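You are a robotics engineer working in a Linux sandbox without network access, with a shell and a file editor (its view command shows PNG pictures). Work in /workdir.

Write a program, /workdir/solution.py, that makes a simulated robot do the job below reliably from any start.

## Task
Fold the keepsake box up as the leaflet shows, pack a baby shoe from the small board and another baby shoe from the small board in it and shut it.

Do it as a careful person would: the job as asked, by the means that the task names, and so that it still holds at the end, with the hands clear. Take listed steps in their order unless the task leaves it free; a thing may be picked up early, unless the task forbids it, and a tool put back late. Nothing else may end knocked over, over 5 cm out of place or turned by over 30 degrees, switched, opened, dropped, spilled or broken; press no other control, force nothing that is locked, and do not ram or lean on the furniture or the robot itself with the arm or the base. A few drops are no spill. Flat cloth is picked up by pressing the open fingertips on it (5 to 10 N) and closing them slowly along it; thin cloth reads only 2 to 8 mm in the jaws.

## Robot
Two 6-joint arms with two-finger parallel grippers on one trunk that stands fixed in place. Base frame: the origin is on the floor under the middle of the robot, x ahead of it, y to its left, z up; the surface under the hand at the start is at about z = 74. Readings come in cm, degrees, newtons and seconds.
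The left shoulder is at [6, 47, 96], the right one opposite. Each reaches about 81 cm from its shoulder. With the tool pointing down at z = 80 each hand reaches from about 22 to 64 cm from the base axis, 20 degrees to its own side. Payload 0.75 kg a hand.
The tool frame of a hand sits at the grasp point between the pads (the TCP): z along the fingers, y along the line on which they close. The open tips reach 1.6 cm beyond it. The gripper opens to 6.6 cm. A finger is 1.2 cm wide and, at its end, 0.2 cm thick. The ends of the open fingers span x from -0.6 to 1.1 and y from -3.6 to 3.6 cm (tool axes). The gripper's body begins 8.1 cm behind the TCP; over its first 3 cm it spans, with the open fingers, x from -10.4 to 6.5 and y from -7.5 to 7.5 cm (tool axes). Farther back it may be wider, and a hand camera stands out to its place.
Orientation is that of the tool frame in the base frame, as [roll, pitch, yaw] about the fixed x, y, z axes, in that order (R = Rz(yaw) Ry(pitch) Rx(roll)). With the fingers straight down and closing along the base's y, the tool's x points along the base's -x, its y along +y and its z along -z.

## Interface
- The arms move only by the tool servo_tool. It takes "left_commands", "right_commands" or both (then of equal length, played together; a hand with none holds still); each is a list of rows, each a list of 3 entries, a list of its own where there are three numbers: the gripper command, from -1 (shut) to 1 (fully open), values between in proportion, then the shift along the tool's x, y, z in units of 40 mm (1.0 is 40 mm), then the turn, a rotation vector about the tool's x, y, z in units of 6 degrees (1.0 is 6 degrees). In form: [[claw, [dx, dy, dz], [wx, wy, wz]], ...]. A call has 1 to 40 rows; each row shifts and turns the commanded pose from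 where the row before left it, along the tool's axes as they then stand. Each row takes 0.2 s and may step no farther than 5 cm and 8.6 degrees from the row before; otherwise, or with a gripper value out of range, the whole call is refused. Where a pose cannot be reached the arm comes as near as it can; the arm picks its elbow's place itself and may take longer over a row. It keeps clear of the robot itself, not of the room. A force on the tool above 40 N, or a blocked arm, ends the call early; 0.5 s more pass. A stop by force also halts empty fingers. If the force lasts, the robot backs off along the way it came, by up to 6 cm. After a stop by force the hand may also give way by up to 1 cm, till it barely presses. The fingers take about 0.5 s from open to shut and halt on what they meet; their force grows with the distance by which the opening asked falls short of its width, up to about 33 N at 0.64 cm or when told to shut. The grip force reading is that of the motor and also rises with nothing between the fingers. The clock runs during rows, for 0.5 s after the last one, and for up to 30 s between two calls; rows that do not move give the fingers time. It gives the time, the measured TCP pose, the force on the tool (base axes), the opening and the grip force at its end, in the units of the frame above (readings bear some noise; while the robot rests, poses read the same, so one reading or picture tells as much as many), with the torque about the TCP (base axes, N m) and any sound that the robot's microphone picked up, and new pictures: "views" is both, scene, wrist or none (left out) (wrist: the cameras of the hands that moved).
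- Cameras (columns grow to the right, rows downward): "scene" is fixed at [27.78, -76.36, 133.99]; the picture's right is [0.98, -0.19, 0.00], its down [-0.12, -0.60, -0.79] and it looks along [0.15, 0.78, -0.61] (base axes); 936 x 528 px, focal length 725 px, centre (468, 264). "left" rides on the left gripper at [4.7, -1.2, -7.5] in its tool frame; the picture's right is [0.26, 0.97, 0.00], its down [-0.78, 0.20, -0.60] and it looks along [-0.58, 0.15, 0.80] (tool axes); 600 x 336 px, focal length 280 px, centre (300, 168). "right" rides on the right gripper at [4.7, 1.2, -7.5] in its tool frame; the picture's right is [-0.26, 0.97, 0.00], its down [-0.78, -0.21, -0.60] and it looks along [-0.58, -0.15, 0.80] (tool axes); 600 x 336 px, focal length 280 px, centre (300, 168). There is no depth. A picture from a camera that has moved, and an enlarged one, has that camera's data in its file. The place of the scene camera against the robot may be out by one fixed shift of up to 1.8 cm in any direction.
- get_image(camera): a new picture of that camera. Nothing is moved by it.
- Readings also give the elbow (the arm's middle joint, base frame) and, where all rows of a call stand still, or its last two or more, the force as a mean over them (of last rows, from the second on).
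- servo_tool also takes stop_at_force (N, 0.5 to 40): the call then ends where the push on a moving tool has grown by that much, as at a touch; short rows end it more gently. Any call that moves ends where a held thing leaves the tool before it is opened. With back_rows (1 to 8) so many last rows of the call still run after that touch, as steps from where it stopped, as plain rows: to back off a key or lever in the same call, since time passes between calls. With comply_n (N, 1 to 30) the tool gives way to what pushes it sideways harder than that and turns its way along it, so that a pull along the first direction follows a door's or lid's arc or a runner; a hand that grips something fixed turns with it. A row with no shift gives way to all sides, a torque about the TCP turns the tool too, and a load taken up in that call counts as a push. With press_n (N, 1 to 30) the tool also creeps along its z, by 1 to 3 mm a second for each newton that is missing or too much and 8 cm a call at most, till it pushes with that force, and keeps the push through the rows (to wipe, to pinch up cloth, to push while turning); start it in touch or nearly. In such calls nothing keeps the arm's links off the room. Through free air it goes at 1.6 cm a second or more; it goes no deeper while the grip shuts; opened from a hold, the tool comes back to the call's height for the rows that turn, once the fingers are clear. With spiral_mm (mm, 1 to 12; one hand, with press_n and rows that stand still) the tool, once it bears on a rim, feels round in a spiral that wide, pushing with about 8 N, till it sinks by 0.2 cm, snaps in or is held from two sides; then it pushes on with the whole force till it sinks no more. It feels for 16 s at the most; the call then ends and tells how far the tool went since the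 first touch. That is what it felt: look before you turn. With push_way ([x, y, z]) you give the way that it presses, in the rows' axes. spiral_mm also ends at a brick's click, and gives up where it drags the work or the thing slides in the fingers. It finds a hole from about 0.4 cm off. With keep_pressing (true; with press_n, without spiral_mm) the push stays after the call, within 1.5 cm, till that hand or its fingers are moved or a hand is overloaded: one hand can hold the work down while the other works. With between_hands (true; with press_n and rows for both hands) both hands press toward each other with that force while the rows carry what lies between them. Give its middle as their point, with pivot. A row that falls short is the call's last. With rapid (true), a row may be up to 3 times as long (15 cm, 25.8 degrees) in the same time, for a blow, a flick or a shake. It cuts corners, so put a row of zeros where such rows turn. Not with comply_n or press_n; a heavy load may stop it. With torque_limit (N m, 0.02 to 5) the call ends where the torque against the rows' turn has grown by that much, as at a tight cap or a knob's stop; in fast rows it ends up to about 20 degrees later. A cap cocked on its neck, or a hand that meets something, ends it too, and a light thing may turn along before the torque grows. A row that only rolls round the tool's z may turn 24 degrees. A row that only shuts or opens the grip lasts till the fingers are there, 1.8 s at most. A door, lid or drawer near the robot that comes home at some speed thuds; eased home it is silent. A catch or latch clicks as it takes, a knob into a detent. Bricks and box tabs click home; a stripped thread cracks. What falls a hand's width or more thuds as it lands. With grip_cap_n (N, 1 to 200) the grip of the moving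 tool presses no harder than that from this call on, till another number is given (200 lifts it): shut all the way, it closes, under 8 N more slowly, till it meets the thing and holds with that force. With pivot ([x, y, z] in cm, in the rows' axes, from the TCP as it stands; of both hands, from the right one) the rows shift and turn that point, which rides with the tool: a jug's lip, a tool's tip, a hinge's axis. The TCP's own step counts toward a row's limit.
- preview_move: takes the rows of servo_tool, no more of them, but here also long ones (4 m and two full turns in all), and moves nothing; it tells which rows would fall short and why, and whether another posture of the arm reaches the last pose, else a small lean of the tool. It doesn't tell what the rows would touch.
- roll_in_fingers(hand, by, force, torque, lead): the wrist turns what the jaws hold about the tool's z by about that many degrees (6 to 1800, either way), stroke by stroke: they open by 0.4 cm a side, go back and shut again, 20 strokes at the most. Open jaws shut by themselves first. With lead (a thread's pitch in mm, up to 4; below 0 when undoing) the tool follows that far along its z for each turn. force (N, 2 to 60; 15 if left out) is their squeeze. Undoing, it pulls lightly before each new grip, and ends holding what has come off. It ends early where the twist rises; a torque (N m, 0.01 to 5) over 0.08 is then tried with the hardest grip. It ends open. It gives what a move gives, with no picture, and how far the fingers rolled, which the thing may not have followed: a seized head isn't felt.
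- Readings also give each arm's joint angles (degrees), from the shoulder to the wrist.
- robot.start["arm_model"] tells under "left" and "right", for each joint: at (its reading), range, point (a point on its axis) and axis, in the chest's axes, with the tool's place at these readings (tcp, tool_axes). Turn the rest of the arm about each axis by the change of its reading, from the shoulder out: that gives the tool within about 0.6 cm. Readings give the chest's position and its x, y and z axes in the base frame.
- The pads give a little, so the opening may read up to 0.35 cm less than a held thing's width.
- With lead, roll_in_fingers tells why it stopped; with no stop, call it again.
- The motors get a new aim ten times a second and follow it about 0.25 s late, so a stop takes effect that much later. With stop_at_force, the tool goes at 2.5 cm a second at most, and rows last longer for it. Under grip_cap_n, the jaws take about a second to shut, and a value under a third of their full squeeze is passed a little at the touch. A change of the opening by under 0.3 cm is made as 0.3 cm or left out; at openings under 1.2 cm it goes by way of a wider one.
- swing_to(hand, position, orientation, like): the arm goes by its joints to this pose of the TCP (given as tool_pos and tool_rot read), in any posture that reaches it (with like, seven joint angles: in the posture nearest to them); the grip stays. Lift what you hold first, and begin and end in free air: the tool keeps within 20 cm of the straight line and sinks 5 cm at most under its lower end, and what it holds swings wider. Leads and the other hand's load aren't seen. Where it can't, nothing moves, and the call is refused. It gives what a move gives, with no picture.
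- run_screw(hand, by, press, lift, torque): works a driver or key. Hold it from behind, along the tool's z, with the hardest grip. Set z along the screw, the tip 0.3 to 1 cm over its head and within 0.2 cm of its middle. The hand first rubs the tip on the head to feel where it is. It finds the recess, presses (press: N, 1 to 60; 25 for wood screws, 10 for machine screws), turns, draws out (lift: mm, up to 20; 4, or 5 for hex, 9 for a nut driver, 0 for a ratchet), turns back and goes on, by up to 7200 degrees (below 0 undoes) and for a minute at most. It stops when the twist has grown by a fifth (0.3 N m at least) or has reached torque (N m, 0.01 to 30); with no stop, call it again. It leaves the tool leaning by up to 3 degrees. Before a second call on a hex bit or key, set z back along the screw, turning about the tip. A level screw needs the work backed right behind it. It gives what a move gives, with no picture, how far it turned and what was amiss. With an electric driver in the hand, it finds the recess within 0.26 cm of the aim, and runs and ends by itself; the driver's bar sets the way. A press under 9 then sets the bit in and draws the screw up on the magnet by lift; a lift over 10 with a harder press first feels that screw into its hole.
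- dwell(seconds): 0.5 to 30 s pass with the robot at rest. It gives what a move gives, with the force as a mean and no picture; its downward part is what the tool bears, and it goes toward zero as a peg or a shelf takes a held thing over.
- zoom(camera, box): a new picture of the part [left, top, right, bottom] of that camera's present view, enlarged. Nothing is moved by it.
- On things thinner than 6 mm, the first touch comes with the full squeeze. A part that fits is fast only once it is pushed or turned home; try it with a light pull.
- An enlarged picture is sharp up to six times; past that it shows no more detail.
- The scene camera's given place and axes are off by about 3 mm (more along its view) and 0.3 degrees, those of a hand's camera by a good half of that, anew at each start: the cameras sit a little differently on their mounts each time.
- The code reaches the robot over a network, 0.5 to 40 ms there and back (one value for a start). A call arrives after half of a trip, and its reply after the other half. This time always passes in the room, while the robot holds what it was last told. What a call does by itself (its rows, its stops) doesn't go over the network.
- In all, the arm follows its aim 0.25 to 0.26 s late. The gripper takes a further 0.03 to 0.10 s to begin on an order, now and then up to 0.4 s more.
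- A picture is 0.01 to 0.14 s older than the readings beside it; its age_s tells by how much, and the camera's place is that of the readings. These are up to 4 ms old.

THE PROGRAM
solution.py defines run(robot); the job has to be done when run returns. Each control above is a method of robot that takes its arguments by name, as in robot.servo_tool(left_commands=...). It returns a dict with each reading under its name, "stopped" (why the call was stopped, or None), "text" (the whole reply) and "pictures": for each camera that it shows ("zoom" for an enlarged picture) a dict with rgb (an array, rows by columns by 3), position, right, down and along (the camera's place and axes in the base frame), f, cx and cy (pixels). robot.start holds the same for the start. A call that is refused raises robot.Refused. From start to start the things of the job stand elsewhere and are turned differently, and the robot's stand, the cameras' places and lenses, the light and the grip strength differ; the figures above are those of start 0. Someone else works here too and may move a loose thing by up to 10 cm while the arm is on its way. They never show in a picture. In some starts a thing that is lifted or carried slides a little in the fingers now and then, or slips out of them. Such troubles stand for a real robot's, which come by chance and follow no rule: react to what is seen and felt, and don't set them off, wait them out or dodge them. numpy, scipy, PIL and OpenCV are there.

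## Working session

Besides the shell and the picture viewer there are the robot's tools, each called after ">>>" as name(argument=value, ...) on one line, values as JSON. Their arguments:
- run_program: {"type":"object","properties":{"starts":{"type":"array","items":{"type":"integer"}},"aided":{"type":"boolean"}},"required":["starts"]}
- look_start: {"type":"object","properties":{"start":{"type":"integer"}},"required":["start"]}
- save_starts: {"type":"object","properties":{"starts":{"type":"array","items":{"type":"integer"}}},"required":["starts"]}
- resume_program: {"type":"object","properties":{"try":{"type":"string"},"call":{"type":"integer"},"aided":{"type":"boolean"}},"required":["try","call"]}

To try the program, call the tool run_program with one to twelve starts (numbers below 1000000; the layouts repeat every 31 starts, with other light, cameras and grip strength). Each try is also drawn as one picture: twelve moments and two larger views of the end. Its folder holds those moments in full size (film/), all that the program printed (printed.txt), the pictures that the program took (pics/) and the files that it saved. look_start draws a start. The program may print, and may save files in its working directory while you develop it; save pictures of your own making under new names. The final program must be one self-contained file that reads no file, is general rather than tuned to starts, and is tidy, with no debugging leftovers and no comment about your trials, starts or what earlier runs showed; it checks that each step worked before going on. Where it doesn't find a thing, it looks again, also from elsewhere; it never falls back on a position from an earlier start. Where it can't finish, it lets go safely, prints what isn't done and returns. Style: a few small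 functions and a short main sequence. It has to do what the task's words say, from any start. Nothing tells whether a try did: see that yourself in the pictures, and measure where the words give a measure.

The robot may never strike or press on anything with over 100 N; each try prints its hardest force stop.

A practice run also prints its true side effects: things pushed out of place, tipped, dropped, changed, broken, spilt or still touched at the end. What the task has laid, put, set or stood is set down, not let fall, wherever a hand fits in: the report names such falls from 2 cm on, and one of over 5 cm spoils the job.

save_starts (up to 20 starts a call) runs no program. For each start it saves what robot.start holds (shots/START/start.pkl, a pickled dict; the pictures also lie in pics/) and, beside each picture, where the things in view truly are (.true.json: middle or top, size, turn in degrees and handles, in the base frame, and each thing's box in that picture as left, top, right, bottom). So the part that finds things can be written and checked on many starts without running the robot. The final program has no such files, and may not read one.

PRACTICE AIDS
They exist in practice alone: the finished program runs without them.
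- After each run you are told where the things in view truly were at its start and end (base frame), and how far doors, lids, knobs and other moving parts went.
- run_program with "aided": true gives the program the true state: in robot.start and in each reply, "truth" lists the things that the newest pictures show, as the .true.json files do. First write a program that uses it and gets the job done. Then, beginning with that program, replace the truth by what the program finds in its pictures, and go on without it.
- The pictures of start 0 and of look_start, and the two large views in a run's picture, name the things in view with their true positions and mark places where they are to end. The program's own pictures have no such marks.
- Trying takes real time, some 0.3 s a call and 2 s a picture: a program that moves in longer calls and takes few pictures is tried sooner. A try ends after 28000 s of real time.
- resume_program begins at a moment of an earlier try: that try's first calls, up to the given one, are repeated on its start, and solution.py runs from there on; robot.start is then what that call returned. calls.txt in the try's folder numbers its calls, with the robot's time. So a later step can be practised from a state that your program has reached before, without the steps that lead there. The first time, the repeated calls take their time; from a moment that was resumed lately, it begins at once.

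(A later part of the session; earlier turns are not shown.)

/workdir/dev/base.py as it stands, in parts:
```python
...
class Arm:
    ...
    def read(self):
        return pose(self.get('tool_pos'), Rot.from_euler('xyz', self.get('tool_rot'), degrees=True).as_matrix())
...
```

```bash
cd /workdir; head -22 solution.py; echo ...; sed -n '/^def find_box/,/^def hold(/p' solution.py; echo ...; sed -n '/^def take_shoe/,$p' solution.py
```

```text
"""Fold the keepsake box, pack two baby shoes into it and shut it.

A model of the box (its place and the angle of each crease) is fitted to the hand cameras' pictures before and after
every step. The flat blank also serves to calibrate the arms. One hand holds the box while the other folds; a step
that has not worked is repeated. Lengths are in cm, angles in degrees and forces in N.
"""
from contextlib import suppress
from functools import lru_cache

import cv2
import numpy as np
from scipy.ndimage import map_coordinates
from scipy.spatial.transform import Rotation

X, Y, UP = np.eye(3)
TABLE = 74.0
OPEN = 6.6
TIP = np.array([0.3, 0, 1.6])                    # middle of the shut fingertips, tool frame
LAG = np.array([.25, .48, .41, .14, .1, .25])    # degrees by which friction holds each joint back
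GIVE = np.array([.7, .2, .28, .7, .42, 2.])      # degrees by which each joint yields per N m
JOINTS = [0, 1, 3, 4, 5, 6]

...
def find_box(rig):
    """Find the flat blank, and calibrate the arms on it."""
    view = View(rig.start['pictures']['scene'])
    for _ in range(4):
        box, views = spot_box(view), survey(rig)
        box = box or spot_box(views[0]) or spot_box(views[1])
        if box:
            misses = calibrate(box, views)
            for arm in rig.arms:
                arm.reset()
            if len(misses) > 400 and np.mean(np.abs(misses) < 2) > .8:
                return box
        view = View(rig.picture('scene'))
    raise Failure('the flat box was not found')


def park(arm, box, aside=0):
    """Queue a move to the arm's own side, from where its camera overlooks the box."""
    x, y, _ = box.place
    y = np.clip(y + 24, 14, 30) if arm.side == 'left' else np.clip(y - 33, -40, -26)
    return arm.swing(tool([np.clip(x - 4, 29, 42), y, TABLE + 21] + aside * np.ones(3), frame(-UP, arm.sign * Y)), OPEN)


def look(rig, box, *names):
    """Measure where the box stands and how far its creases are folded; the named ones have just been worked on."""
    views = hand_views(rig)
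    search(box, views, [box.place])
    for _ in range(2):
        for name in names:
            sweep(box, views, name)
        search(box, views, [box.place])
        raised = [name for name, angle in box.angles.items() if name not in box.locked
                  and (angle < 30 < box.angles[PANELS[name][0]] if name in EARS else angle > 3)]
        edges = fit(box, views, raised)
        if not names:
            break
    if sum(len(points) for found in edges for _, points, _, _ in found) < 60:
        raise Failure('the box is not to be seen')


def confirm(rig, box):
    """Look at the box, which should be where it was last seen."""
    before = box.frame()
    look(rig, box)
    distance, angle = gap(before, box.frame())
    if distance > 2 or angle > 8:
        raise Failure('the box has been moved')


# ---------------------------------------------------------------- basic moves

def between(stages):
    """The moves that lead through a table of stages, whose last column counts them."""
    return [row[:-1] for a, b in zip(stages, stages[1:]) for row in np.linspace(a, b, b[-1] + 1)[1:]]


def hover(arm, G, width, height=8):
    """Queue a move to a place above the pose G."""
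    return arm.swing(pose(height * UP) @ G, width)


def approach(rig, box, arm, target, width, height=8):
    """Hover over the pose that target() gives, and give that pose as it is after a last look."""
    hover(arm, target(), width, height).go()
    if all(each.free for each in rig.arms):
        confirm(rig, box)
    return target()


def withdraw(arm, height=8):
    """Queue a move off the work, straight up."""
    arm.shift(apply(arm.pose(), TIP) - apply(arm.goal(), TIP), load=0)
    arm.free, arm.lead = True, np.zeros(3)
    return arm.shift(height * UP, step=1.5)


def let_go(rig):
    """Drop the moves that are queued, and open the jaws of the hands that are at work."""
    for arm in rig.arms:
        arm.reset()
    for arm in rig.arms:
        if not arm.free:
            with suppress(Failure):
                arm.stay(width=max(arm.width, 3), rows=3).go()


def part_hands(rig):
    """Lift the hands, one at a time, away from the work, the trunk and each other."""
    let_go(rig)
    for arm in rig.arms:
        with suppress(Failure):
            rise = np.clip(TABLE + 21 - arm.pose()[2, 3], 0, 8)
            withdraw(arm, rise).shift([np.clip(32 - arm.pose()[0, 3], 0, 4), 4 * arm.sign, rise]).go()
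        arm.reset()


def stand_back(rig, box, *names):
    """Take both hands off the work and look at it, if need be from several places."""
    for aside in (0, 5 * UP + 4 * X, 5 * UP - 4 * X, 0):
        try:
            for arm in rig.arms:
                park(arm if arm.free else withdraw(arm), box, aside)
            rig.go()
            return look(rig, box, *names)
        except Failure:
            part_hands(rig)
            search(box, hand_views(rig), [box.place + [x, y, 0] for x in (-10, 0, 10) for y in (-10, 0, 10)])
    raise Failure('the box was not found again')


def press(arm, G, force):
    """Queue a gentle landing at the pose G that ends with the given push."""
    arm.free = False
    arm.to(pose(1.5 * UP) @ G, step=2).to(pose(.1 * UP) @ G, step=.5)
    return arm.stay(load=-force * UP, rows=3)


def touching(arm, p):
    """Pose of the shut fingertips at p, leaning toward the shoulder as far as the reach demands."""
    home = (arm.chain.points[1] - p) * [1, 1, 0]
    return tool(p, leaning(home, np.interp(np.linalg.norm(home), [46, 54, 64], [0, 20, 31]), home))


def hold(rig, box, arm, spot, lean=None, force=13):
...
def take_shoe(arm, G):
    """Feel with the open fingers for what a shoe stands on and grip it just above that; gives the pose of the grip."""
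    arm.to(pose(3.5 * UP) @ G).go()
    arm.free = False
    arm.to(G, step=1).to(pose(-1.4 * UP) @ G, width=5.5, step=.4).stay(load=-5 * UP, rows=3).go()
    G = pose((arm.pose()[2, 3] + .5 - G[2, 3]) * UP) @ G
    arm.to(G, load=0, rows=3).go()
    arm.to(G, width=0, rows=7).go()
    return G


def put_shoe(rig, box, middle, axis, slot):
    """Take a shoe across its middle and set it down in a slot of the box."""
    arm = rig.left
    G, side = shoe_grip(arm, middle, axis)
    G = take_shoe(arm, G)
    in_hand = np.linalg.inv(pose(middle, np.column_stack([-side, np.cross(side, UP), UP]))) @ G

    def held():
        return arm.reading('grip_width') > 1.2 and arm.reading('grasp_force') > 5

    def carried(G, **how):
        if not (held() and arm.to(G, **how).go() and held()):
            raise Failure('the shoe is not in the jaws')

    def target(height):
        return box.frame() @ pose([0, slot, SHOE_MIDDLE - TABLE + height]) @ in_hand

    try:
        carried(pose(7.5 * UP) @ G, step=1.5)
        carried(target(7.4))
        look(rig, box)
        carried(target(7.1))
        carried(target(1.1), step=1.2)
        carried(target(-.2), step=.4)
    except Failure:
        arm.reset()
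        if held():
            arm.shift((G[2, 3] + 8 - arm.goal()[2, 3]) * UP).to(pose(8 * UP) @ G).to(G, step=1).go()
        raise
    finally:
        if held():
            arm.stay(width=max(arm.reading('grip_width'), 3) + 1.3, rows=2).stay(rows=3).go()
        withdraw(arm, 7).go()


def lies_in(view, box, slot, others):
    """Whether a picture shows a shoe lying straight in a slot."""
    B = box.frame()
    return any(np.all(np.abs(apply(np.linalg.inv(B), middle)[:2] - [0, slot]) < [2, 1.6]) and abs(axis @ B[:3, 0]) > .9
               for middle, axis in shoes_in(view, box, others))


def pack_shoes(rig, box):
    """Put shoes into the free slots of the box until a picture shows one in each."""
    filled, stray = set(), []

    def action(_):
        move_box(rig, box, [33, 5, 6], 3)
        put_shoe(rig, box, *find_shoe(rig, box, filled, stray), min(SLOTS - filled))

    def done():
        stand_back(rig, box)
        view = overlook(rig, box.frame() @ tool([0, -1.5, 2], frame(-UP, -X)), 14)
        filled.add(min(SLOTS - filled))
        filled.difference_update([slot for slot in filled if not lies_in(view, box, slot, filled - {slot})])
        stray[:] = shoes_in(view, box, filled)
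        return filled == SLOTS

    insist(rig, box, action, done, 'a shoe is not in the box', 12)


# ---------------------------------------------------------------- the lid

def swung(box, angle):
    """Share a whole turn of the lid between its two creases."""
    back = min(max(.55 * angle, angle - 14), 90)
    box.angles.update(back=back, lid=angle - back)


def lift_lid(rig, box):
    """Lift the lid by its flap, so that it stays clear of the table."""
    arm, grip = rig.right, tool([0, -31, CARD / 2], frame(Y, -X))
    G = box.frame('flap') @ grip
    arm.swing(G @ pose(-6 * UP), 4).to(G, step=1.5).go()
    arm.free = False
    arm.to(G, width=0, rows=6).go()
    for angles in (np.linspace(0, 75, 14)[1:], np.linspace(70, 35, 6)):
        for angle in angles:
            swung(box, angle)
            arm.to(box.frame('flap') @ grip)
        arm.stay(rows=5).go()
    arm.stay(width=5, rows=3).go()
    arm.free = True
    park(arm.shift(-6 * arm.goal()[:3, 2]), box).go()
    box.angles.update(back=22, lid=0)
    look(rig, box, 'back')
    if box.angles['back'] < 12:
        raise Failure('the lid was not lifted')


def push_lid_over(rig, box):
    """Push the lid up and over with the right hand, which ends with one finger on it and one against the back wall."""
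    left, right = rig.arms
    B = box.frame()

    def behind(p, lean, width):
        return dict(G=tool(p, B[:3, :3] @ leaning(-Y, lean, -X), width / 2 * Y), width=width)

    def on_lid(angle, clear=0):
        swung(box, angle)
        p = apply(box.frame('lid'), [0, np.interp(angle, [30, 65, 132], [-27.5, -27, -20.7]), -.1 - clear])
        return behind(p, np.interp(angle, [30, 80, 132], [40, 30, 34]), np.interp(angle, [70, 115], [0, OPEN]))

    start = box.angles['back'] + box.angles['lid']
    start = min(start, 12 + start / 2)
    G = on_lid(start, 1)['G']
    hover(right, pose(-4 * B[:3, 1]) @ G, 0, 9).shift(-9 * UP).to(G).go()
    right.free = False
    for angles in np.array_split(np.linspace(start, 132, 24)[1:], 8):
        for angle in angles:
            right.to(**on_lid(angle), step=1.5)
        right.go()
        if gap(right.pose(), right.goal())[0] > 2:
            raise Failure('the back wall is jammed')
    right.stay(load=-2 * UP, rows=2).go()
    park(withdraw(left, 1.5).shift(7 * B[:3, 1] + 3 * UP), box).go()
    p = apply(B, [0, -3.3, 8.75])
    right.to(**behind(p, 34, OPEN), step=.5).to(**behind(p, 44, 6.25), rows=4).go()
    box.angles['lid'] = 60
    look(rig, box, 'lid')


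def tuck_flap(box, left, right, extra):
    """Bend the flap in with the left hand while the right one lowers the lid."""
    start, G = box.angles['lid'], right.goal()

    def on_flap(lid, flap, at, clear=0):
        box.angles.update(back=90, lid=max(lid, start), flap=flap + extra)
        return at_front(box, apply(box.frame('flap'), [0, -28.97 - at, -clear]), 35, X / 2)

    left.swing(on_flap(0, 45, 2.7, 5), 0).to(on_flap(0, 45, 2.7, 2), step=1.5).go()
    # Angles of the lid and the flap, distance of the finger from their crease, push, moves.
    stages = [(59, 45, 2.7, 0, 0), (59, 85, 2.6, 2, 3), (62, 107, 2.7, 3, 3),
              (73, 107, 2.8, 3, 3), (79, 102, 1.8, 3, 2)]
    for lid, flap, at, push in between(stages):
        left.follow(on_flap(lid, flap, at), load=push * box.frame('flap')[:3, 2], step=.7, rows=3)
        before, after = 4.4 / np.tan(np.radians([start, box.angles['lid']]))
        right.to(pose((after - before) * UP) @ G, rows=3).go()
    left.shift(3 * box.frame()[:3, 1] + UP, load=0, step=1).go()
    withdraw(left, 3)


def flap_is_in(rig, box):
    """Look down on the front wall, over which a flap that has missed the box would jut out."""
    B = box.frame()
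    rig.left.to(at_front(box, apply(B, [0, 10, 16]), 25), width=OPEN).go()
    rig.wait(.5)
    view = View(rig.picture('left'), rig.left)
    spots = view.pixels(apply(B, [[u, 9.3, 6] for u in np.linspace(-5, 5, 21)]))
    return sample(view.card, spots).sum() <= sample(view.wood, spots).sum()


def press_lid(rig, box):
    """Press the lid home with the left hand, and take the right one off it."""
    left, right = rig.arms
    G = at_front(box, apply(box.frame(), [0, 5.5, 5.95]), 35)
    left.swing(pose(4 * UP) @ G, 0)
    for _ in range(3):
        left.follow(G, [UP], load=-2 * UP, step=.5, rows=4).go()
    park(withdraw(right), box).go()
    box.angles.update(back=88, lid=92, flap=88)


def shut_lid(rig, box):
    """Bring the lid over the box, tuck its flap in and press it home."""
    left, right = rig.arms

    def bring_over(count):
        stand_back(rig, box, *['back', 'lid'] * (count > 0))
        if box.angles['back'] < 12:
            move_box(rig, box, [35, -5, 0])
        hold_wall(rig, box, 45, 8)
        confirm(rig, box)
        if box.angles['back'] < 12:
            lift_lid(rig, box)
        push_lid_over(rig, box)

    def is_over():
        return not right.free and 45 < box.angles['lid'] < 72

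    def tuck(count):
        if count:
            park(left, box)
            right.to(astride, step=.5).go()
            box.angles['flap'] = 58
            look(rig, box, 'lid')
        if is_over():
            tuck_flap(box, left, right, 3 * count)

    def is_shut():
        stand_back(rig, box)
        rig.wait(5)
        look(rig, box, 'back', 'lid')
        return box.angles['back'] + box.angles['lid'] > 172

    insist(rig, box, bring_over, is_over, 'the lid is not over the box')
    astride = right.goal()
    insist(rig, box, tuck, lambda: flap_is_in(rig, box), 'the flap is not tucked in')
    insist(rig, box, lambda count: press_lid(rig, box), is_shut, 'the lid does not stay shut')


# ---------------------------------------------------------------- the job

def run(robot):
    rig = Rig(robot)
    steps = {'fold the box': fold_box, 'pack the shoes': pack_shoes, 'shut the box': shut_lid}
    try:
        box = find_box(rig)
        for name, step in list(steps.items()):
            step(rig, box)
            del steps[name]
    except (Failure, robot.Refused) as trouble:
        part_hands(rig)
        print(f'Not done: {", ".join(steps)} ({trouble}).')
```

```bash
cd /workdir; ls; wc -l solution.py; python3 -c "import ast;ast.parse(open('solution.py').read())"; grep -n "truth\|aided\|open(" solution.py | head
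```

```text
dev
pics
runs
shots
solution.py
src
start0
tmp
1414 solution.py
```

>>> run_program(starts=[100,101,102,103,104,105,106,107,108,109,110,111], aided=false)

```text
start 100: the program ran to its end; ended at 1324 s after 764 calls; force stops 0; side effects: none; picture: runs/080_start100/film.png
truly, at the start (base frame, cm): keepsake box middle [47.9, -0.9, 74.1], turned -175.0 degrees; baby shoe middle [54.5, 28.0, 76.2], turned 98.0 degrees; keepsake box inside top [47.9, -1.0, 74.3], turned -175.0 degrees; baby shoe middle [40.7, 25.6, 76.2], turned 103.0 degrees; small board middle [47.6, 26.8, 74.2], turned 100.0 degrees; keepsake box right back ear middle [38.0, -12.6, 74.1], turned to 0.0 degrees (shut 90.0, open 0.0); keepsake box right side middle [37.1, -1.8, 74.1], turned to -0.0 degrees (shut 90.0, open 0.0); keepsake box inner wall middle [46.4, 16.1, 74.1], turned to -0.0 degrees (shut 90.0, open 0.0); keepsake box back wall middle [48.9, -11.8, 74.1], turned to -0.0 degrees (shut 90.0, open 0.0); keepsake box right lid wing middle [40.1, -23.3, 74.1], turned to 0.0 degrees (shut 90.0, open 0.0); keepsake box right front ear middle [36.1, 8.9, 74.1], turned to -0.0 degrees (shut 90.0, open 0.0); keepsake box wall top middle [46.7, 13.1, 74.1], turned to -0.0 degrees (shut 90.0, open 0.0); keepsake box lid middle [49.8, -22.1, 74.1], turned to 0.0 degrees (shut 90.0, open 0.0); keepsake box front wall middle [47.0, 10.0, 74.1], turned to -0.0 degrees (shut 90.0, open 0.0); keepsake box left back ear middle [59.7, -10.6, 74.1], turned to 0.0 degrees (shut 90.0, open 0.0); keepsake box left side middle [58.8, 0.1, 74.1], turned to -0.0 degrees (shut 90.0, open 0.0)
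truly, at the end (base frame, cm): keepsake box wall top middle [35.1, 2.7, 79.7], turned to 81.8 degrees (shut 90.0, open 0.0); keepsake box front wall middle [35.1, 3.0, 76.9], turned to 89.5 degrees (shut 90.0, open 0.0); keepsake box inner wall middle [35.1, 2.3, 77.0], turned to 97.4 degrees (shut 90.0, open 0.0); small board middle [47.6, 26.6, 74.2], turned 99.0 degrees; keepsake box lid middle [35.0, -5.9, 79.4], turned to 94.1 degrees (shut 90.0, open 0.0); keepsake box right side middle [26.8, -5.1, 76.9], turned to 89.6 degrees (shut 90.0, open 0.0); keepsake box right lid wing middle [27.4, -5.6, 77.3], turned to 91.8 degrees (shut 90.0, open 0.0); keepsake box back wall middle [34.9, -13.5, 76.9], turned to 87.8 degrees (shut 90.0, open 0.0); keepsake box left side middle [43.2, -5.3, 76.9], turned to 89.8 degrees (shut 90.0, open 0.0); red network plug middle [41.3, -64.6, 75.8], turned 0.0 degrees
truly, parts that move: keepsake box right back ear turns from 90 (shut) to 0 (open) degrees: 0 at the start, -44.3 to 154.4 on the way, 89.6 at the end; keepsake box right side turns from 90 (shut) to 0 (open) degrees: -0 at the start, -0 to 150.5 on the way, 89.6 at the end; keepsake box inner wall turns from 90 (shut) to 0 (open) degrees: -0 at the start, -0 to 109 on the way, 97.4 at the end; keepsake box back wall turns from 90 (shut) to 0 (open) degrees: -0 at the start, -0.6 to 90.5 on the way, 87.8 at the end; keepsake box right lid wing turns from 90 (shut) to 0 (open) degrees: 0 at the start, 0 to 160.1 on the way, 91.8 at the end; keepsake box right front ear turns from 90 (shut) to 0 (open) degrees: -0 at the start, -44.4 to 154.9 on the way, 89.6 at the end; keepsake box wall top turns from 90 (shut) to 0 (open) degrees: -0 at the start, -0 to 98.2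 on the way, 81.8 at the end; keepsake box lid turns from 90 (shut) to 0 (open) degrees: 0 at the start, -0.2 to 94.1 on the way, 94.1 at the end

start 101: the program ran to its end; ended at 1362 s after 768 calls; force stops 0; side effects: none; picture: runs/080_start101/film.png
truly, at the start (base frame, cm): keepsake box middle [44.6, -3.7, 74.1], turned 173.0 degrees; baby shoe middle [31.4, 26.3, 76.2], turned -106.0 degrees; keepsake box inside top [44.5, -3.9, 74.3], turned 173.0 degrees; baby shoe middle [45.0, 23.0, 76.2], turned -101.0 degrees; keepsake box right side middle [33.7, -2.4, 74.1], turned to -0.0 degrees (shut 90.0, open 0.0); keepsake box right back ear middle [32.5, -13.1, 74.1], turned to 0.0 degrees (shut 90.0, open 0.0); small board middle [38.3, 24.7, 74.2], turned -104.0 degrees; keepsake box right front ear middle [35.0, 8.2, 74.1], turned to -0.0 degrees (shut 90.0, open 0.0); keepsake box inner wall middle [46.5, 13.2, 74.1], turned to 0.0 degrees (shut 90.0, open 0.0); keepsake box back wall middle [43.3, -14.6, 74.1], turned to -0.0 degrees (shut 90.0, open 0.0); keepsake box wall top middle [46.2, 10.2, 74.1], turned to -0.0 degrees (shut 90.0, open 0.0); keepsake box right lid wing middle [32.3, -24.1, 74.1], turned to 0.0 degrees (shut 90.0, open 0.0); keepsake box front wall middle [45.8, 7.2, 74.1], turned to -0.0 degrees (shut 90.0, open 0.0); keepsake box lid middle [42.1, -24.9, 74.1], turned to 0.0 degrees (shut 90.0, open 0.0); keepsake box left side middle [55.4, -5.0, 74.1], turned to -0.0 degrees (shut 90.0, open 0.0); keepsake box left back ear middle [54.2, -15.6, 74.1], turned to 0.0 degrees (shut 90.0, open 0.0)
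truly, at the end (base frame, cm): keepsake box wall top middle [35.0, 2.6, 79.7], turned to 80.9 degrees (shut 90.0, open 0.0); small board middle [38.2, 24.7, 74.2], turned -104.0 degrees; keepsake box front wall middle [35.0, 3.0, 76.9], turned to 89.6 degrees (shut 90.0, open 0.0); keepsake box inner wall middle [35.0, 2.3, 77.0], turned to 98.3 degrees (shut 90.0, open 0.0); keepsake box lid flap middle [35.0, 1.8, 77.0], turned to 86.5 degrees (shut 90.0, open 0.0); keepsake box lid middle [34.7, -5.9, 79.5], turned to 93.4 degrees (shut 90.0, open 0.0); keepsake box right lid wing middle [27.1, -5.4, 77.4], turned to 91.0 degrees (shut 90.0, open 0.0); keepsake box right side middle [26.6, -4.9, 76.9], turned to 89.6 degrees (shut 90.0, open 0.0); keepsake box back wall middle [34.4, -13.5, 76.9], turned to 87.8 degrees (shut 90.0, open 0.0); keepsake box left side middle [42.9, -5.5, 76.9], turned to 90.0 degrees (shut 90.0, open 0.0)
truly, parts that move: keepsake box right side turns from 90 (shut) to 0 (open) degrees: -0 at the start, -0 to 152.1 on the way, 89.6 at the end; keepsake box right back ear turns from 90 (shut) to 0 (open) degrees: 0 at the start, -47.3 to 153.6 on the way, 89.5 at the end; keepsake box right front ear turns from 90 (shut) to 0 (open) degrees: -0 at the start, -47.3 to 154.7 on the way, 89.6 at the end; keepsake box inner wall turns from 90 (shut) to 0 (open) degrees: 0 at the start, 0 to 109.5 on the way, 98.3 at the end; keepsake box back wall turns from 90 (shut) to 0 (open) degrees: -0 at the start, -0.6 to 90.5 on the way, 87.8 at the end; keepsake box wall top turns from 90 (shut) to 0 (open) degrees: -0 at the start, -0 to 98.2 on the way, 80.9 at the end; keepsake box right lid wing turns from 90 (shut) to 0 (open) degrees: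 0 at the start, 0 to 161.3 on the way, 91 at the end; keepsake box front wall turns from 90 (shut) to 0 (open) degrees: -0 at the start, -3.4 to 90.5 on the way, 89.6 at the end

start 102: the program ran to its end; ended at 1269 s after 724 calls; force stops 0; side effects: none; picture: runs/080_start102/film.png
truly, at the start (base frame, cm): keepsake box middle [48.5, -1.2, 74.1], turned -177.0 degrees; baby shoe middle [60.1, 29.0, 76.2], turned -77.0 degrees; keepsake box inside top [48.5, -1.3, 74.3], turned -177.0 degrees; baby shoe middle [46.3, 26.6, 76.2], turned -82.0 degrees; keepsake box right side middle [37.6, -1.8, 74.1], turned to -0.0 degrees (shut 90.0, open 0.0); keepsake box right back ear middle [38.2, -12.5, 74.1], turned to 0.0 degrees (shut 90.0, open 0.0); keepsake box right front ear middle [37.0, 8.9, 74.1], turned to -0.0 degrees (shut 90.0, open 0.0); keepsake box back wall middle [49.1, -12.1, 74.1], turned to -0.0 degrees (shut 90.0, open 0.0); keepsake box front wall middle [47.8, 9.7, 74.1], turned to -0.0 degrees (shut 90.0, open 0.0); keepsake box wall top middle [47.7, 12.8, 74.1], turned to -0.0 degrees (shut 90.0, open 0.0); keepsake box right lid wing middle [39.9, -23.4, 74.1], turned to 0.0 degrees (shut 90.0, open 0.0); keepsake box inner wall middle [47.5, 15.9, 74.1], turned to -0.0 degrees (shut 90.0, open 0.0); keepsake box left side middle [59.4, -0.5, 74.1], turned to -0.0 degrees (shut 90.0, open 0.0); keepsake box lid middle [49.7, -22.5, 74.1], turned to 0.0 degrees (shut 90.0, open 0.0); keepsake box left back ear middle [60.0, -11.3, 74.1], turned to 0.0 degrees (shut 90.0, open 0.0); keepsake box left front ear middle [58.7, 10.2, 74.1], turned to -0.0 degrees (shut 90.0, open 0.0)
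truly, at the end (base frame, cm): keepsake box wall top middle [35.3, 3.8, 79.7], turned to 82.2 degrees (shut 90.0, open 0.0); keepsake box front wall middle [35.3, 4.1, 76.9], turned to 89.5 degrees (shut 90.0, open 0.0); keepsake box inner wall middle [35.3, 3.4, 77.0], turned to 97.0 degrees (shut 90.0, open 0.0); keepsake box lid middle [35.4, -4.7, 79.4], turned to 94.0 degrees (shut 90.0, open 0.0); keepsake box right side middle [27.3, -4.2, 76.9], turned to 91.1 degrees (shut 90.0, open 0.0); keepsake box back wall middle [35.5, -12.3, 76.9], turned to 87.8 degrees (shut 90.0, open 0.0); small board middle [53.2, 27.7, 74.2], turned -80.0 degrees; keepsake box left side middle [43.6, -3.9, 76.9], turned to 89.8 degrees (shut 90.0, open 0.0); red network plug middle [51.3, -64.6, 75.8], turned 0.0 degrees
truly, parts that move: keepsake box right side turns from 90 (shut) to 0 (open) degrees: -0 at the start, -0 to 159.1 on the way, 91.1 at the end; keepsake box right back ear turns from 90 (shut) to 0 (open) degrees: 0 at the start, -71.3 to 154.2 on the way, 89.5 at the end; keepsake box right front ear turns from 90 (shut) to 0 (open) degrees: -0 at the start, -71.3 to 153.9 on the way, 89.6 at the end; keepsake box back wall turns from 90 (shut) to 0 (open) degrees: -0 at the start, -0.7 to 90.5 on the way, 87.8 at the end; keepsake box front wall turns from 90 (shut) to 0 (open) degrees: -0 at the start, -2.9 to 90.5 on the way, 89.5 at the end; keepsake box wall top turns from 90 (shut) to 0 (open) degrees: -0 at the start, -0 to 98.4 on the way, 82.2 at the end; keepsake box right lid wing turns from 90 (shut) to 0 (open) degrees: 0 at the start, 0 to 161.6 on the way, 93.4 at the end; keepsake box inner wall turns from 90 (shut) to 0 (open) degrees: -0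 at the start, -0 to 109.2 on the way, 97 at the end

start 103: the program ran to its end; ended at 1267 s after 720 calls; force stops 0; side effects: none; picture: runs/080_start103/film.png
truly, at the start (base frame, cm): keepsake box middle [37.2, -3.9, 74.1], turned 159.0 degrees; baby shoe middle [37.2, 35.4, 76.2], turned -108.0 degrees; keepsake box inside top [37.1, -4.1, 74.3], turned 159.0 degrees; baby shoe middle [50.7, 31.5, 76.2], turned -103.0 degrees; small board middle [43.9, 33.5, 74.2], turned -106.0 degrees; keepsake box right side middle [27.0, 0.0, 74.1], turned to -0.0 degrees (shut 90.0, open 0.0); keepsake box right back ear middle [23.1, -10.1, 74.1], turned to 0.0 degrees (shut 90.0, open 0.0); keepsake box back wall middle [33.3, -14.1, 74.1], turned to -0.0 degrees (shut 90.0, open 0.0); keepsake box right front ear middle [30.8, 10.0, 74.1], turned to -0.0 degrees (shut 90.0, open 0.0); keepsake box front wall middle [41.1, 6.3, 74.1], turned to -0.0 degrees (shut 90.0, open 0.0); keepsake box right lid wing middle [20.3, -20.6, 74.1], turned to 0.0 degrees (shut 90.0, open 0.0); keepsake box left side middle [47.4, -7.8, 74.1], turned to -0.0 degrees (shut 90.0, open 0.0); keepsake box wall top middle [42.2, 9.2, 74.1], turned to -0.0 degrees (shut 90.0, open 0.0); keepsake box lid middle [29.6, -23.8, 74.1], turned to 0.0 degrees (shut 90.0, open 0.0); keepsake box left back ear middle [43.5, -17.8, 74.1], turned to 0.0 degrees (shut 90.0, open 0.0); keepsake box inner wall middle [43.2, 12.0, 74.1], turned to -0.0 degrees (shut 90.0, open 0.0)
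truly, at the end (base frame, cm): keepsake box wall top middle [35.2, 3.6, 79.7], turned to 81.9 degrees (shut 90.0, open 0.0); keepsake box front wall middle [35.2, 3.9, 76.9], turned to 89.5 degrees (shut 90.0, open 0.0); keepsake box inner wall middle [35.2, 3.2, 77.0], turned to 97.2 degrees (shut 90.0, open 0.0); small board middle [43.9, 33.2, 74.2], turned -106.0 degrees; keepsake box lid middle [35.3, -5.0, 79.3], turned to 94.5 degrees (shut 90.0, open 0.0); red network plug middle [36.3, -59.6, 75.8], turned 0.0 degrees; keepsake box right side middle [27.1, -4.3, 76.9], turned to 89.7 degrees (shut 90.0, open 0.0); keepsake box right lid wing middle [27.6, -4.8, 77.2], turned to 92.1 degrees (shut 90.0, open 0.0); keepsake box back wall middle [35.3, -12.5, 76.9], turned to 87.9 degrees (shut 90.0, open 0.0); keepsake box left side middle [43.4, -4.2, 76.9], turned to 90.0 degrees (shut 90.0, open 0.0); black power plug middle [31.5, -64.3, 75.8], turned 0.0 degrees; keepsake box leaflet middle [67.2, 1.2, 87.3], turned -107.0 degrees
truly, parts that move: keepsake box right side turns from 90 (shut) to 0 (open) degrees: -0 at the start, -0 to 148.4 on the way, 89.7 at the end; keepsake box right back ear turns from 90 (shut) to 0 (open) degrees: 0 at the start, -35.2 to 154.3 on the way, 89.5 at the end; keepsake box back wall turns from 90 (shut) to 0 (open) degrees: -0 at the start, -0.9 to 90.5 on the way, 87.9 at the end; keepsake box right front ear turns from 90 (shut) to 0 (open) degrees: -0 at the start, -35.3 to 153.1 on the way, 89.6 at the end; keepsake box front wall turns from 90 (shut) to 0 (open) degrees: -0 at the start, -2.5 to 90.5 on the way, 89.5 at the end; keepsake box right lid wing turns from 90 (shut) to 0 (open) degrees: 0 at the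 start, 0 to 161.9 on the way, 92.1 at the end; keepsake box left side turns from 90 (shut) to 0 (open) degrees: -0 at the start, -0 to 152.4 on the way, 90 at the end; keepsake box wall top turns from 90 (shut) to 0 (open) degrees: -0 at the start, -0.1 to 98.2 on the way, 81.9 at the end

start 104: the program ran to its end; ended at 1469 s after 822 calls; force stops 2, the hardest at 40 N; side effects: none; picture: runs/080_start104/film.png
truly, at the start (base frame, cm): keepsake box middle [48.2, -8.9, 74.1], turned 170.0 degrees; baby shoe middle [52.5, 24.5, 76.2], turned -88.0 degrees; keepsake box inside top [48.2, -9.1, 74.3], turned 170.0 degrees; baby shoe middle [38.5, 24.7, 76.2], turned -93.0 degrees; keepsake box right side middle [37.4, -7.1, 74.1], turned to -0.0 degrees (shut 90.0, open 0.0); keepsake box right back ear middle [35.6, -17.7, 74.1], turned to 0.0 degrees (shut 90.0, open 0.0); small board middle [45.5, 24.7, 74.2], turned -91.0 degrees; keepsake box back wall middle [46.3, -19.7, 74.1], turned to -0.0 degrees (shut 90.0, open 0.0); keepsake box right front ear middle [39.3, 3.5, 74.1], turned to -0.0 degrees (shut 90.0, open 0.0); keepsake box right lid wing middle [34.9, -28.6, 74.1], turned to 0.0 degrees (shut 90.0, open 0.0); keepsake box inner wall middle [51.1, 7.9, 74.1], turned to -0.0 degrees (shut 90.0, open 0.0); keepsake box wall top middle [50.5, 4.9, 74.1], turned to -0.0 degrees (shut 90.0, open 0.0); keepsake box front wall middle [50.0, 1.9, 74.1], turned to -0.0 degrees (shut 90.0, open 0.0); keepsake box lid middle [44.6, -29.9, 74.1], turned to 0.0 degrees (shut 90.0, open 0.0); keepsake box left side middle [58.9, -10.8, 74.1], turned to -0.0 degrees (shut 90.0, open 0.0); keepsake box left back ear middle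 [57.1, -21.4, 74.1], turned to 0.0 degrees (shut 90.0, open 0.0)
truly, at the end (base frame, cm): keepsake box wall top middle [35.0, 4.2, 79.7], turned to 82.6 degrees (shut 90.0, open 0.0); keepsake box front wall middle [35.0, 4.5, 76.9], turned to 89.6 degrees (shut 90.0, open 0.0); keepsake box inner wall middle [35.0, 3.8, 77.0], turned to 97.4 degrees (shut 90.0, open 0.0); small board middle [45.5, 24.5, 74.2], turned -91.0 degrees; keepsake box lid middle [35.0, -4.4, 79.4], turned to 94.1 degrees (shut 90.0, open 0.0); keepsake box right side middle [26.8, -3.6, 76.9], turned to 89.8 degrees (shut 90.0, open 0.0); keepsake box right lid wing middle [27.3, -4.0, 77.2], turned to 91.5 degrees (shut 90.0, open 0.0); keepsake box back wall middle [34.9, -11.9, 76.9], turned to 87.8 degrees (shut 90.0, open 0.0); keepsake box left side middle [43.1, -3.7, 76.9], turned to 89.7 degrees (shut 90.0, open 0.0); red network plug middle [46.3, -64.6, 75.8], turned 0.0 degrees
truly, parts that move: keepsake box right side turns from 90 (shut) to 0 (open) degrees: -0 at the start, -0 to 154 on the way, 89.8 at the end; keepsake box right back ear turns from 90 (shut) to 0 (open) degrees: 0 at the start, -55 to 151.5 on the way, 89.5 at the end; keepsake box back wall turns from 90 (shut) to 0 (open) degrees: -0 at the start, -1.1 to 90.5 on the way, 87.8 at the end; keepsake box right front ear turns from 90 (shut) to 0 (open) degrees: -0 at the start, -55 to 153.7 on the way, 89.6 at the end; keepsake box right lid wing turns from 90 (shut) to 0 (open) degrees: 0 at the start, 0 to 161.6 on the way, 91.5 at the end; keepsake box inner wall turns from 90 (shut) to 0 (open) degrees: -0 at the start, -0 to 109.7 on the way, 97.4 at the end; keepsake box wall top turns from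 90 (shut) to 0 (open) degrees: -0 at the start, -0 to 98.2 on the way, 82.6 at the end; keepsake box front wall turns from 90 (shut) to 0 (open) degrees: -0 at the start, -2.6 to 90.5 on the way, 89.6 at the end

start 105: the program ran to its end; ended at 333 s after 199 calls; force stops 0; side effects: none; picture: runs/080_start105/film.png
truly, at the start (base frame, cm): keepsake box middle [42.2, -7.6, 74.1], turned -166.0 degrees; baby shoe middle [32.8, 32.8, 76.2], turned -111.0 degrees; keepsake box inside top [42.3, -7.7, 74.3], turned -166.0 degrees; baby shoe middle [46.0, 28.2, 76.2], turned -106.0 degrees; keepsake box right front ear middle [29.1, 0.3, 74.1], turned to -0.0 degrees (shut 90.0, open 0.0); keepsake box right side middle [31.6, -10.2, 74.1], turned to -0.0 degrees (shut 90.0, open 0.0); small board middle [39.4, 30.5, 74.2], turned -109.0 degrees; keepsake box front wall middle [39.6, 3.0, 74.1], turned to -0.0 degrees (shut 90.0, open 0.0); keepsake box wall top middle [38.9, 6.0, 74.1], turned to -0.0 degrees (shut 90.0, open 0.0); keepsake box inner wall middle [38.1, 9.0, 74.1], turned to -0.0 degrees (shut 90.0, open 0.0); keepsake box right back ear middle [34.2, -20.6, 74.1], turned to 0.0 degrees (shut 90.0, open 0.0); keepsake box back wall middle [44.8, -18.2, 74.1], turned to -0.0 degrees (shut 90.0, open 0.0); keepsake box left front ear middle [50.2, 5.5, 74.1], turned to -0.0 degrees (shut 90.0, open 0.0); keepsake box left side middle [52.8, -5.0, 74.1], turned to -0.0 degrees (shut 90.0, open 0.0); keepsake box right lid wing middle [37.9, -31.0, 74.1], turned to 0.0 degrees (shut 90.0, open 0.0); keepsake box left back ear middle [55.4, -15.4, 74.1], turned to 0.0 degrees (shut 90.0, open 0.0)
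truly, at the end (base frame, cm): keepsake box middle [40.3, -8.8, 74.2], turned 167.0 degrees; baby shoe middle [32.8, 32.8, 76.2], turned -111.0 degrees; keepsake box inside top [40.3, -8.9, 74.3], turned 167.0 degrees; baby shoe middle [46.0, 28.2, 76.2], turned -106.0 degrees; keepsake box lid flap middle [33.3, -39.2, 74.2], turned to 0.1 degrees (shut 90.0, open 0.0); small board middle [39.4, 30.5, 74.2], turned -109.0 degrees; keepsake box inner wall middle [44.2, 7.8, 74.2], turned to -0.0 degrees (shut 90.0, open 0.0); red network plug middle [36.3, -59.6, 75.8], turned 0.0 degrees; keepsake box lid middle [35.5, -29.6, 74.1], turned to 0.1 degrees (shut 90.0, open 0.0); keepsake box wall top middle [43.5, 4.9, 74.2], turned to 0.5 degrees (shut 90.0, open 0.0); keepsake box right front ear middle [32.1, 4.2, 74.2], turned to 0.2 degrees (shut 90.0, open 0.0); keepsake box left lid wing middle [45.0, -32.1, 74.2], turned to 0.2 degrees (shut 90.0, open 0.0); keepsake box front wall middle [42.8, 1.9, 74.2], turned to 0.1 degrees (shut 90.0, open 0.0); black power plug middle [31.5, -64.3, 75.8], turned 0.0 degrees; keepsake box right lid wing middle [25.9, -27.7, 74.2], turned to 0.2 degrees (shut 90.0, open 0.0); keepsake box left front ear middle [52.0, -0.8, 76.9], turned to -29.9 degrees (shut 90.0, open 0.0)
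truly, parts that move: keepsake box right front ear turns from 90 (shut) to 0 (open) degrees: -0 at the start, -0 to 0.2 on the way, 0.2 at the end; keepsake box right side turns from 90 (shut) to 0 (open) degrees: -0 at the start, -0 to 0.3 on the way, 0.3 at the end; keepsake box front wall turns from 90 (shut) to 0 (open) degrees: -0 at the start, -0.1 to 0.4 on the way, 0.1 at the end; keepsake box wall top turns from 90 (shut) to 0 (open) degrees: -0 at the start, -0 to 0.6 on the way, 0.5 at the end; keepsake box inner wall turns from 90 (shut) to 0 (open) degrees: -0 at the start, -0 to -0 on the way, -0 at the end; keepsake box right back ear turns from 90 (shut) to 0 (open) degrees: 0 at the start, 0 to 0.2 on the way, 0.2 at the end; keepsake box back wall turns from 90 (shut) to 0 (open) degrees: -0 at the start, -0.3 to 0.4 on the way, -0.1 at the end; keepsake box left front ear turns from 90 (shut) to 0 (open) degrees: -0 at the start, -59.3 to 0.1 on the way, -29.9 at the end
Not done: fold the box, pack the shoes, shut the box (the near wall is not up).

start 106: the program ran to its end; ended at 1370 s after 783 calls; force stops 0; side effects: none; picture: runs/080_start106/film.png
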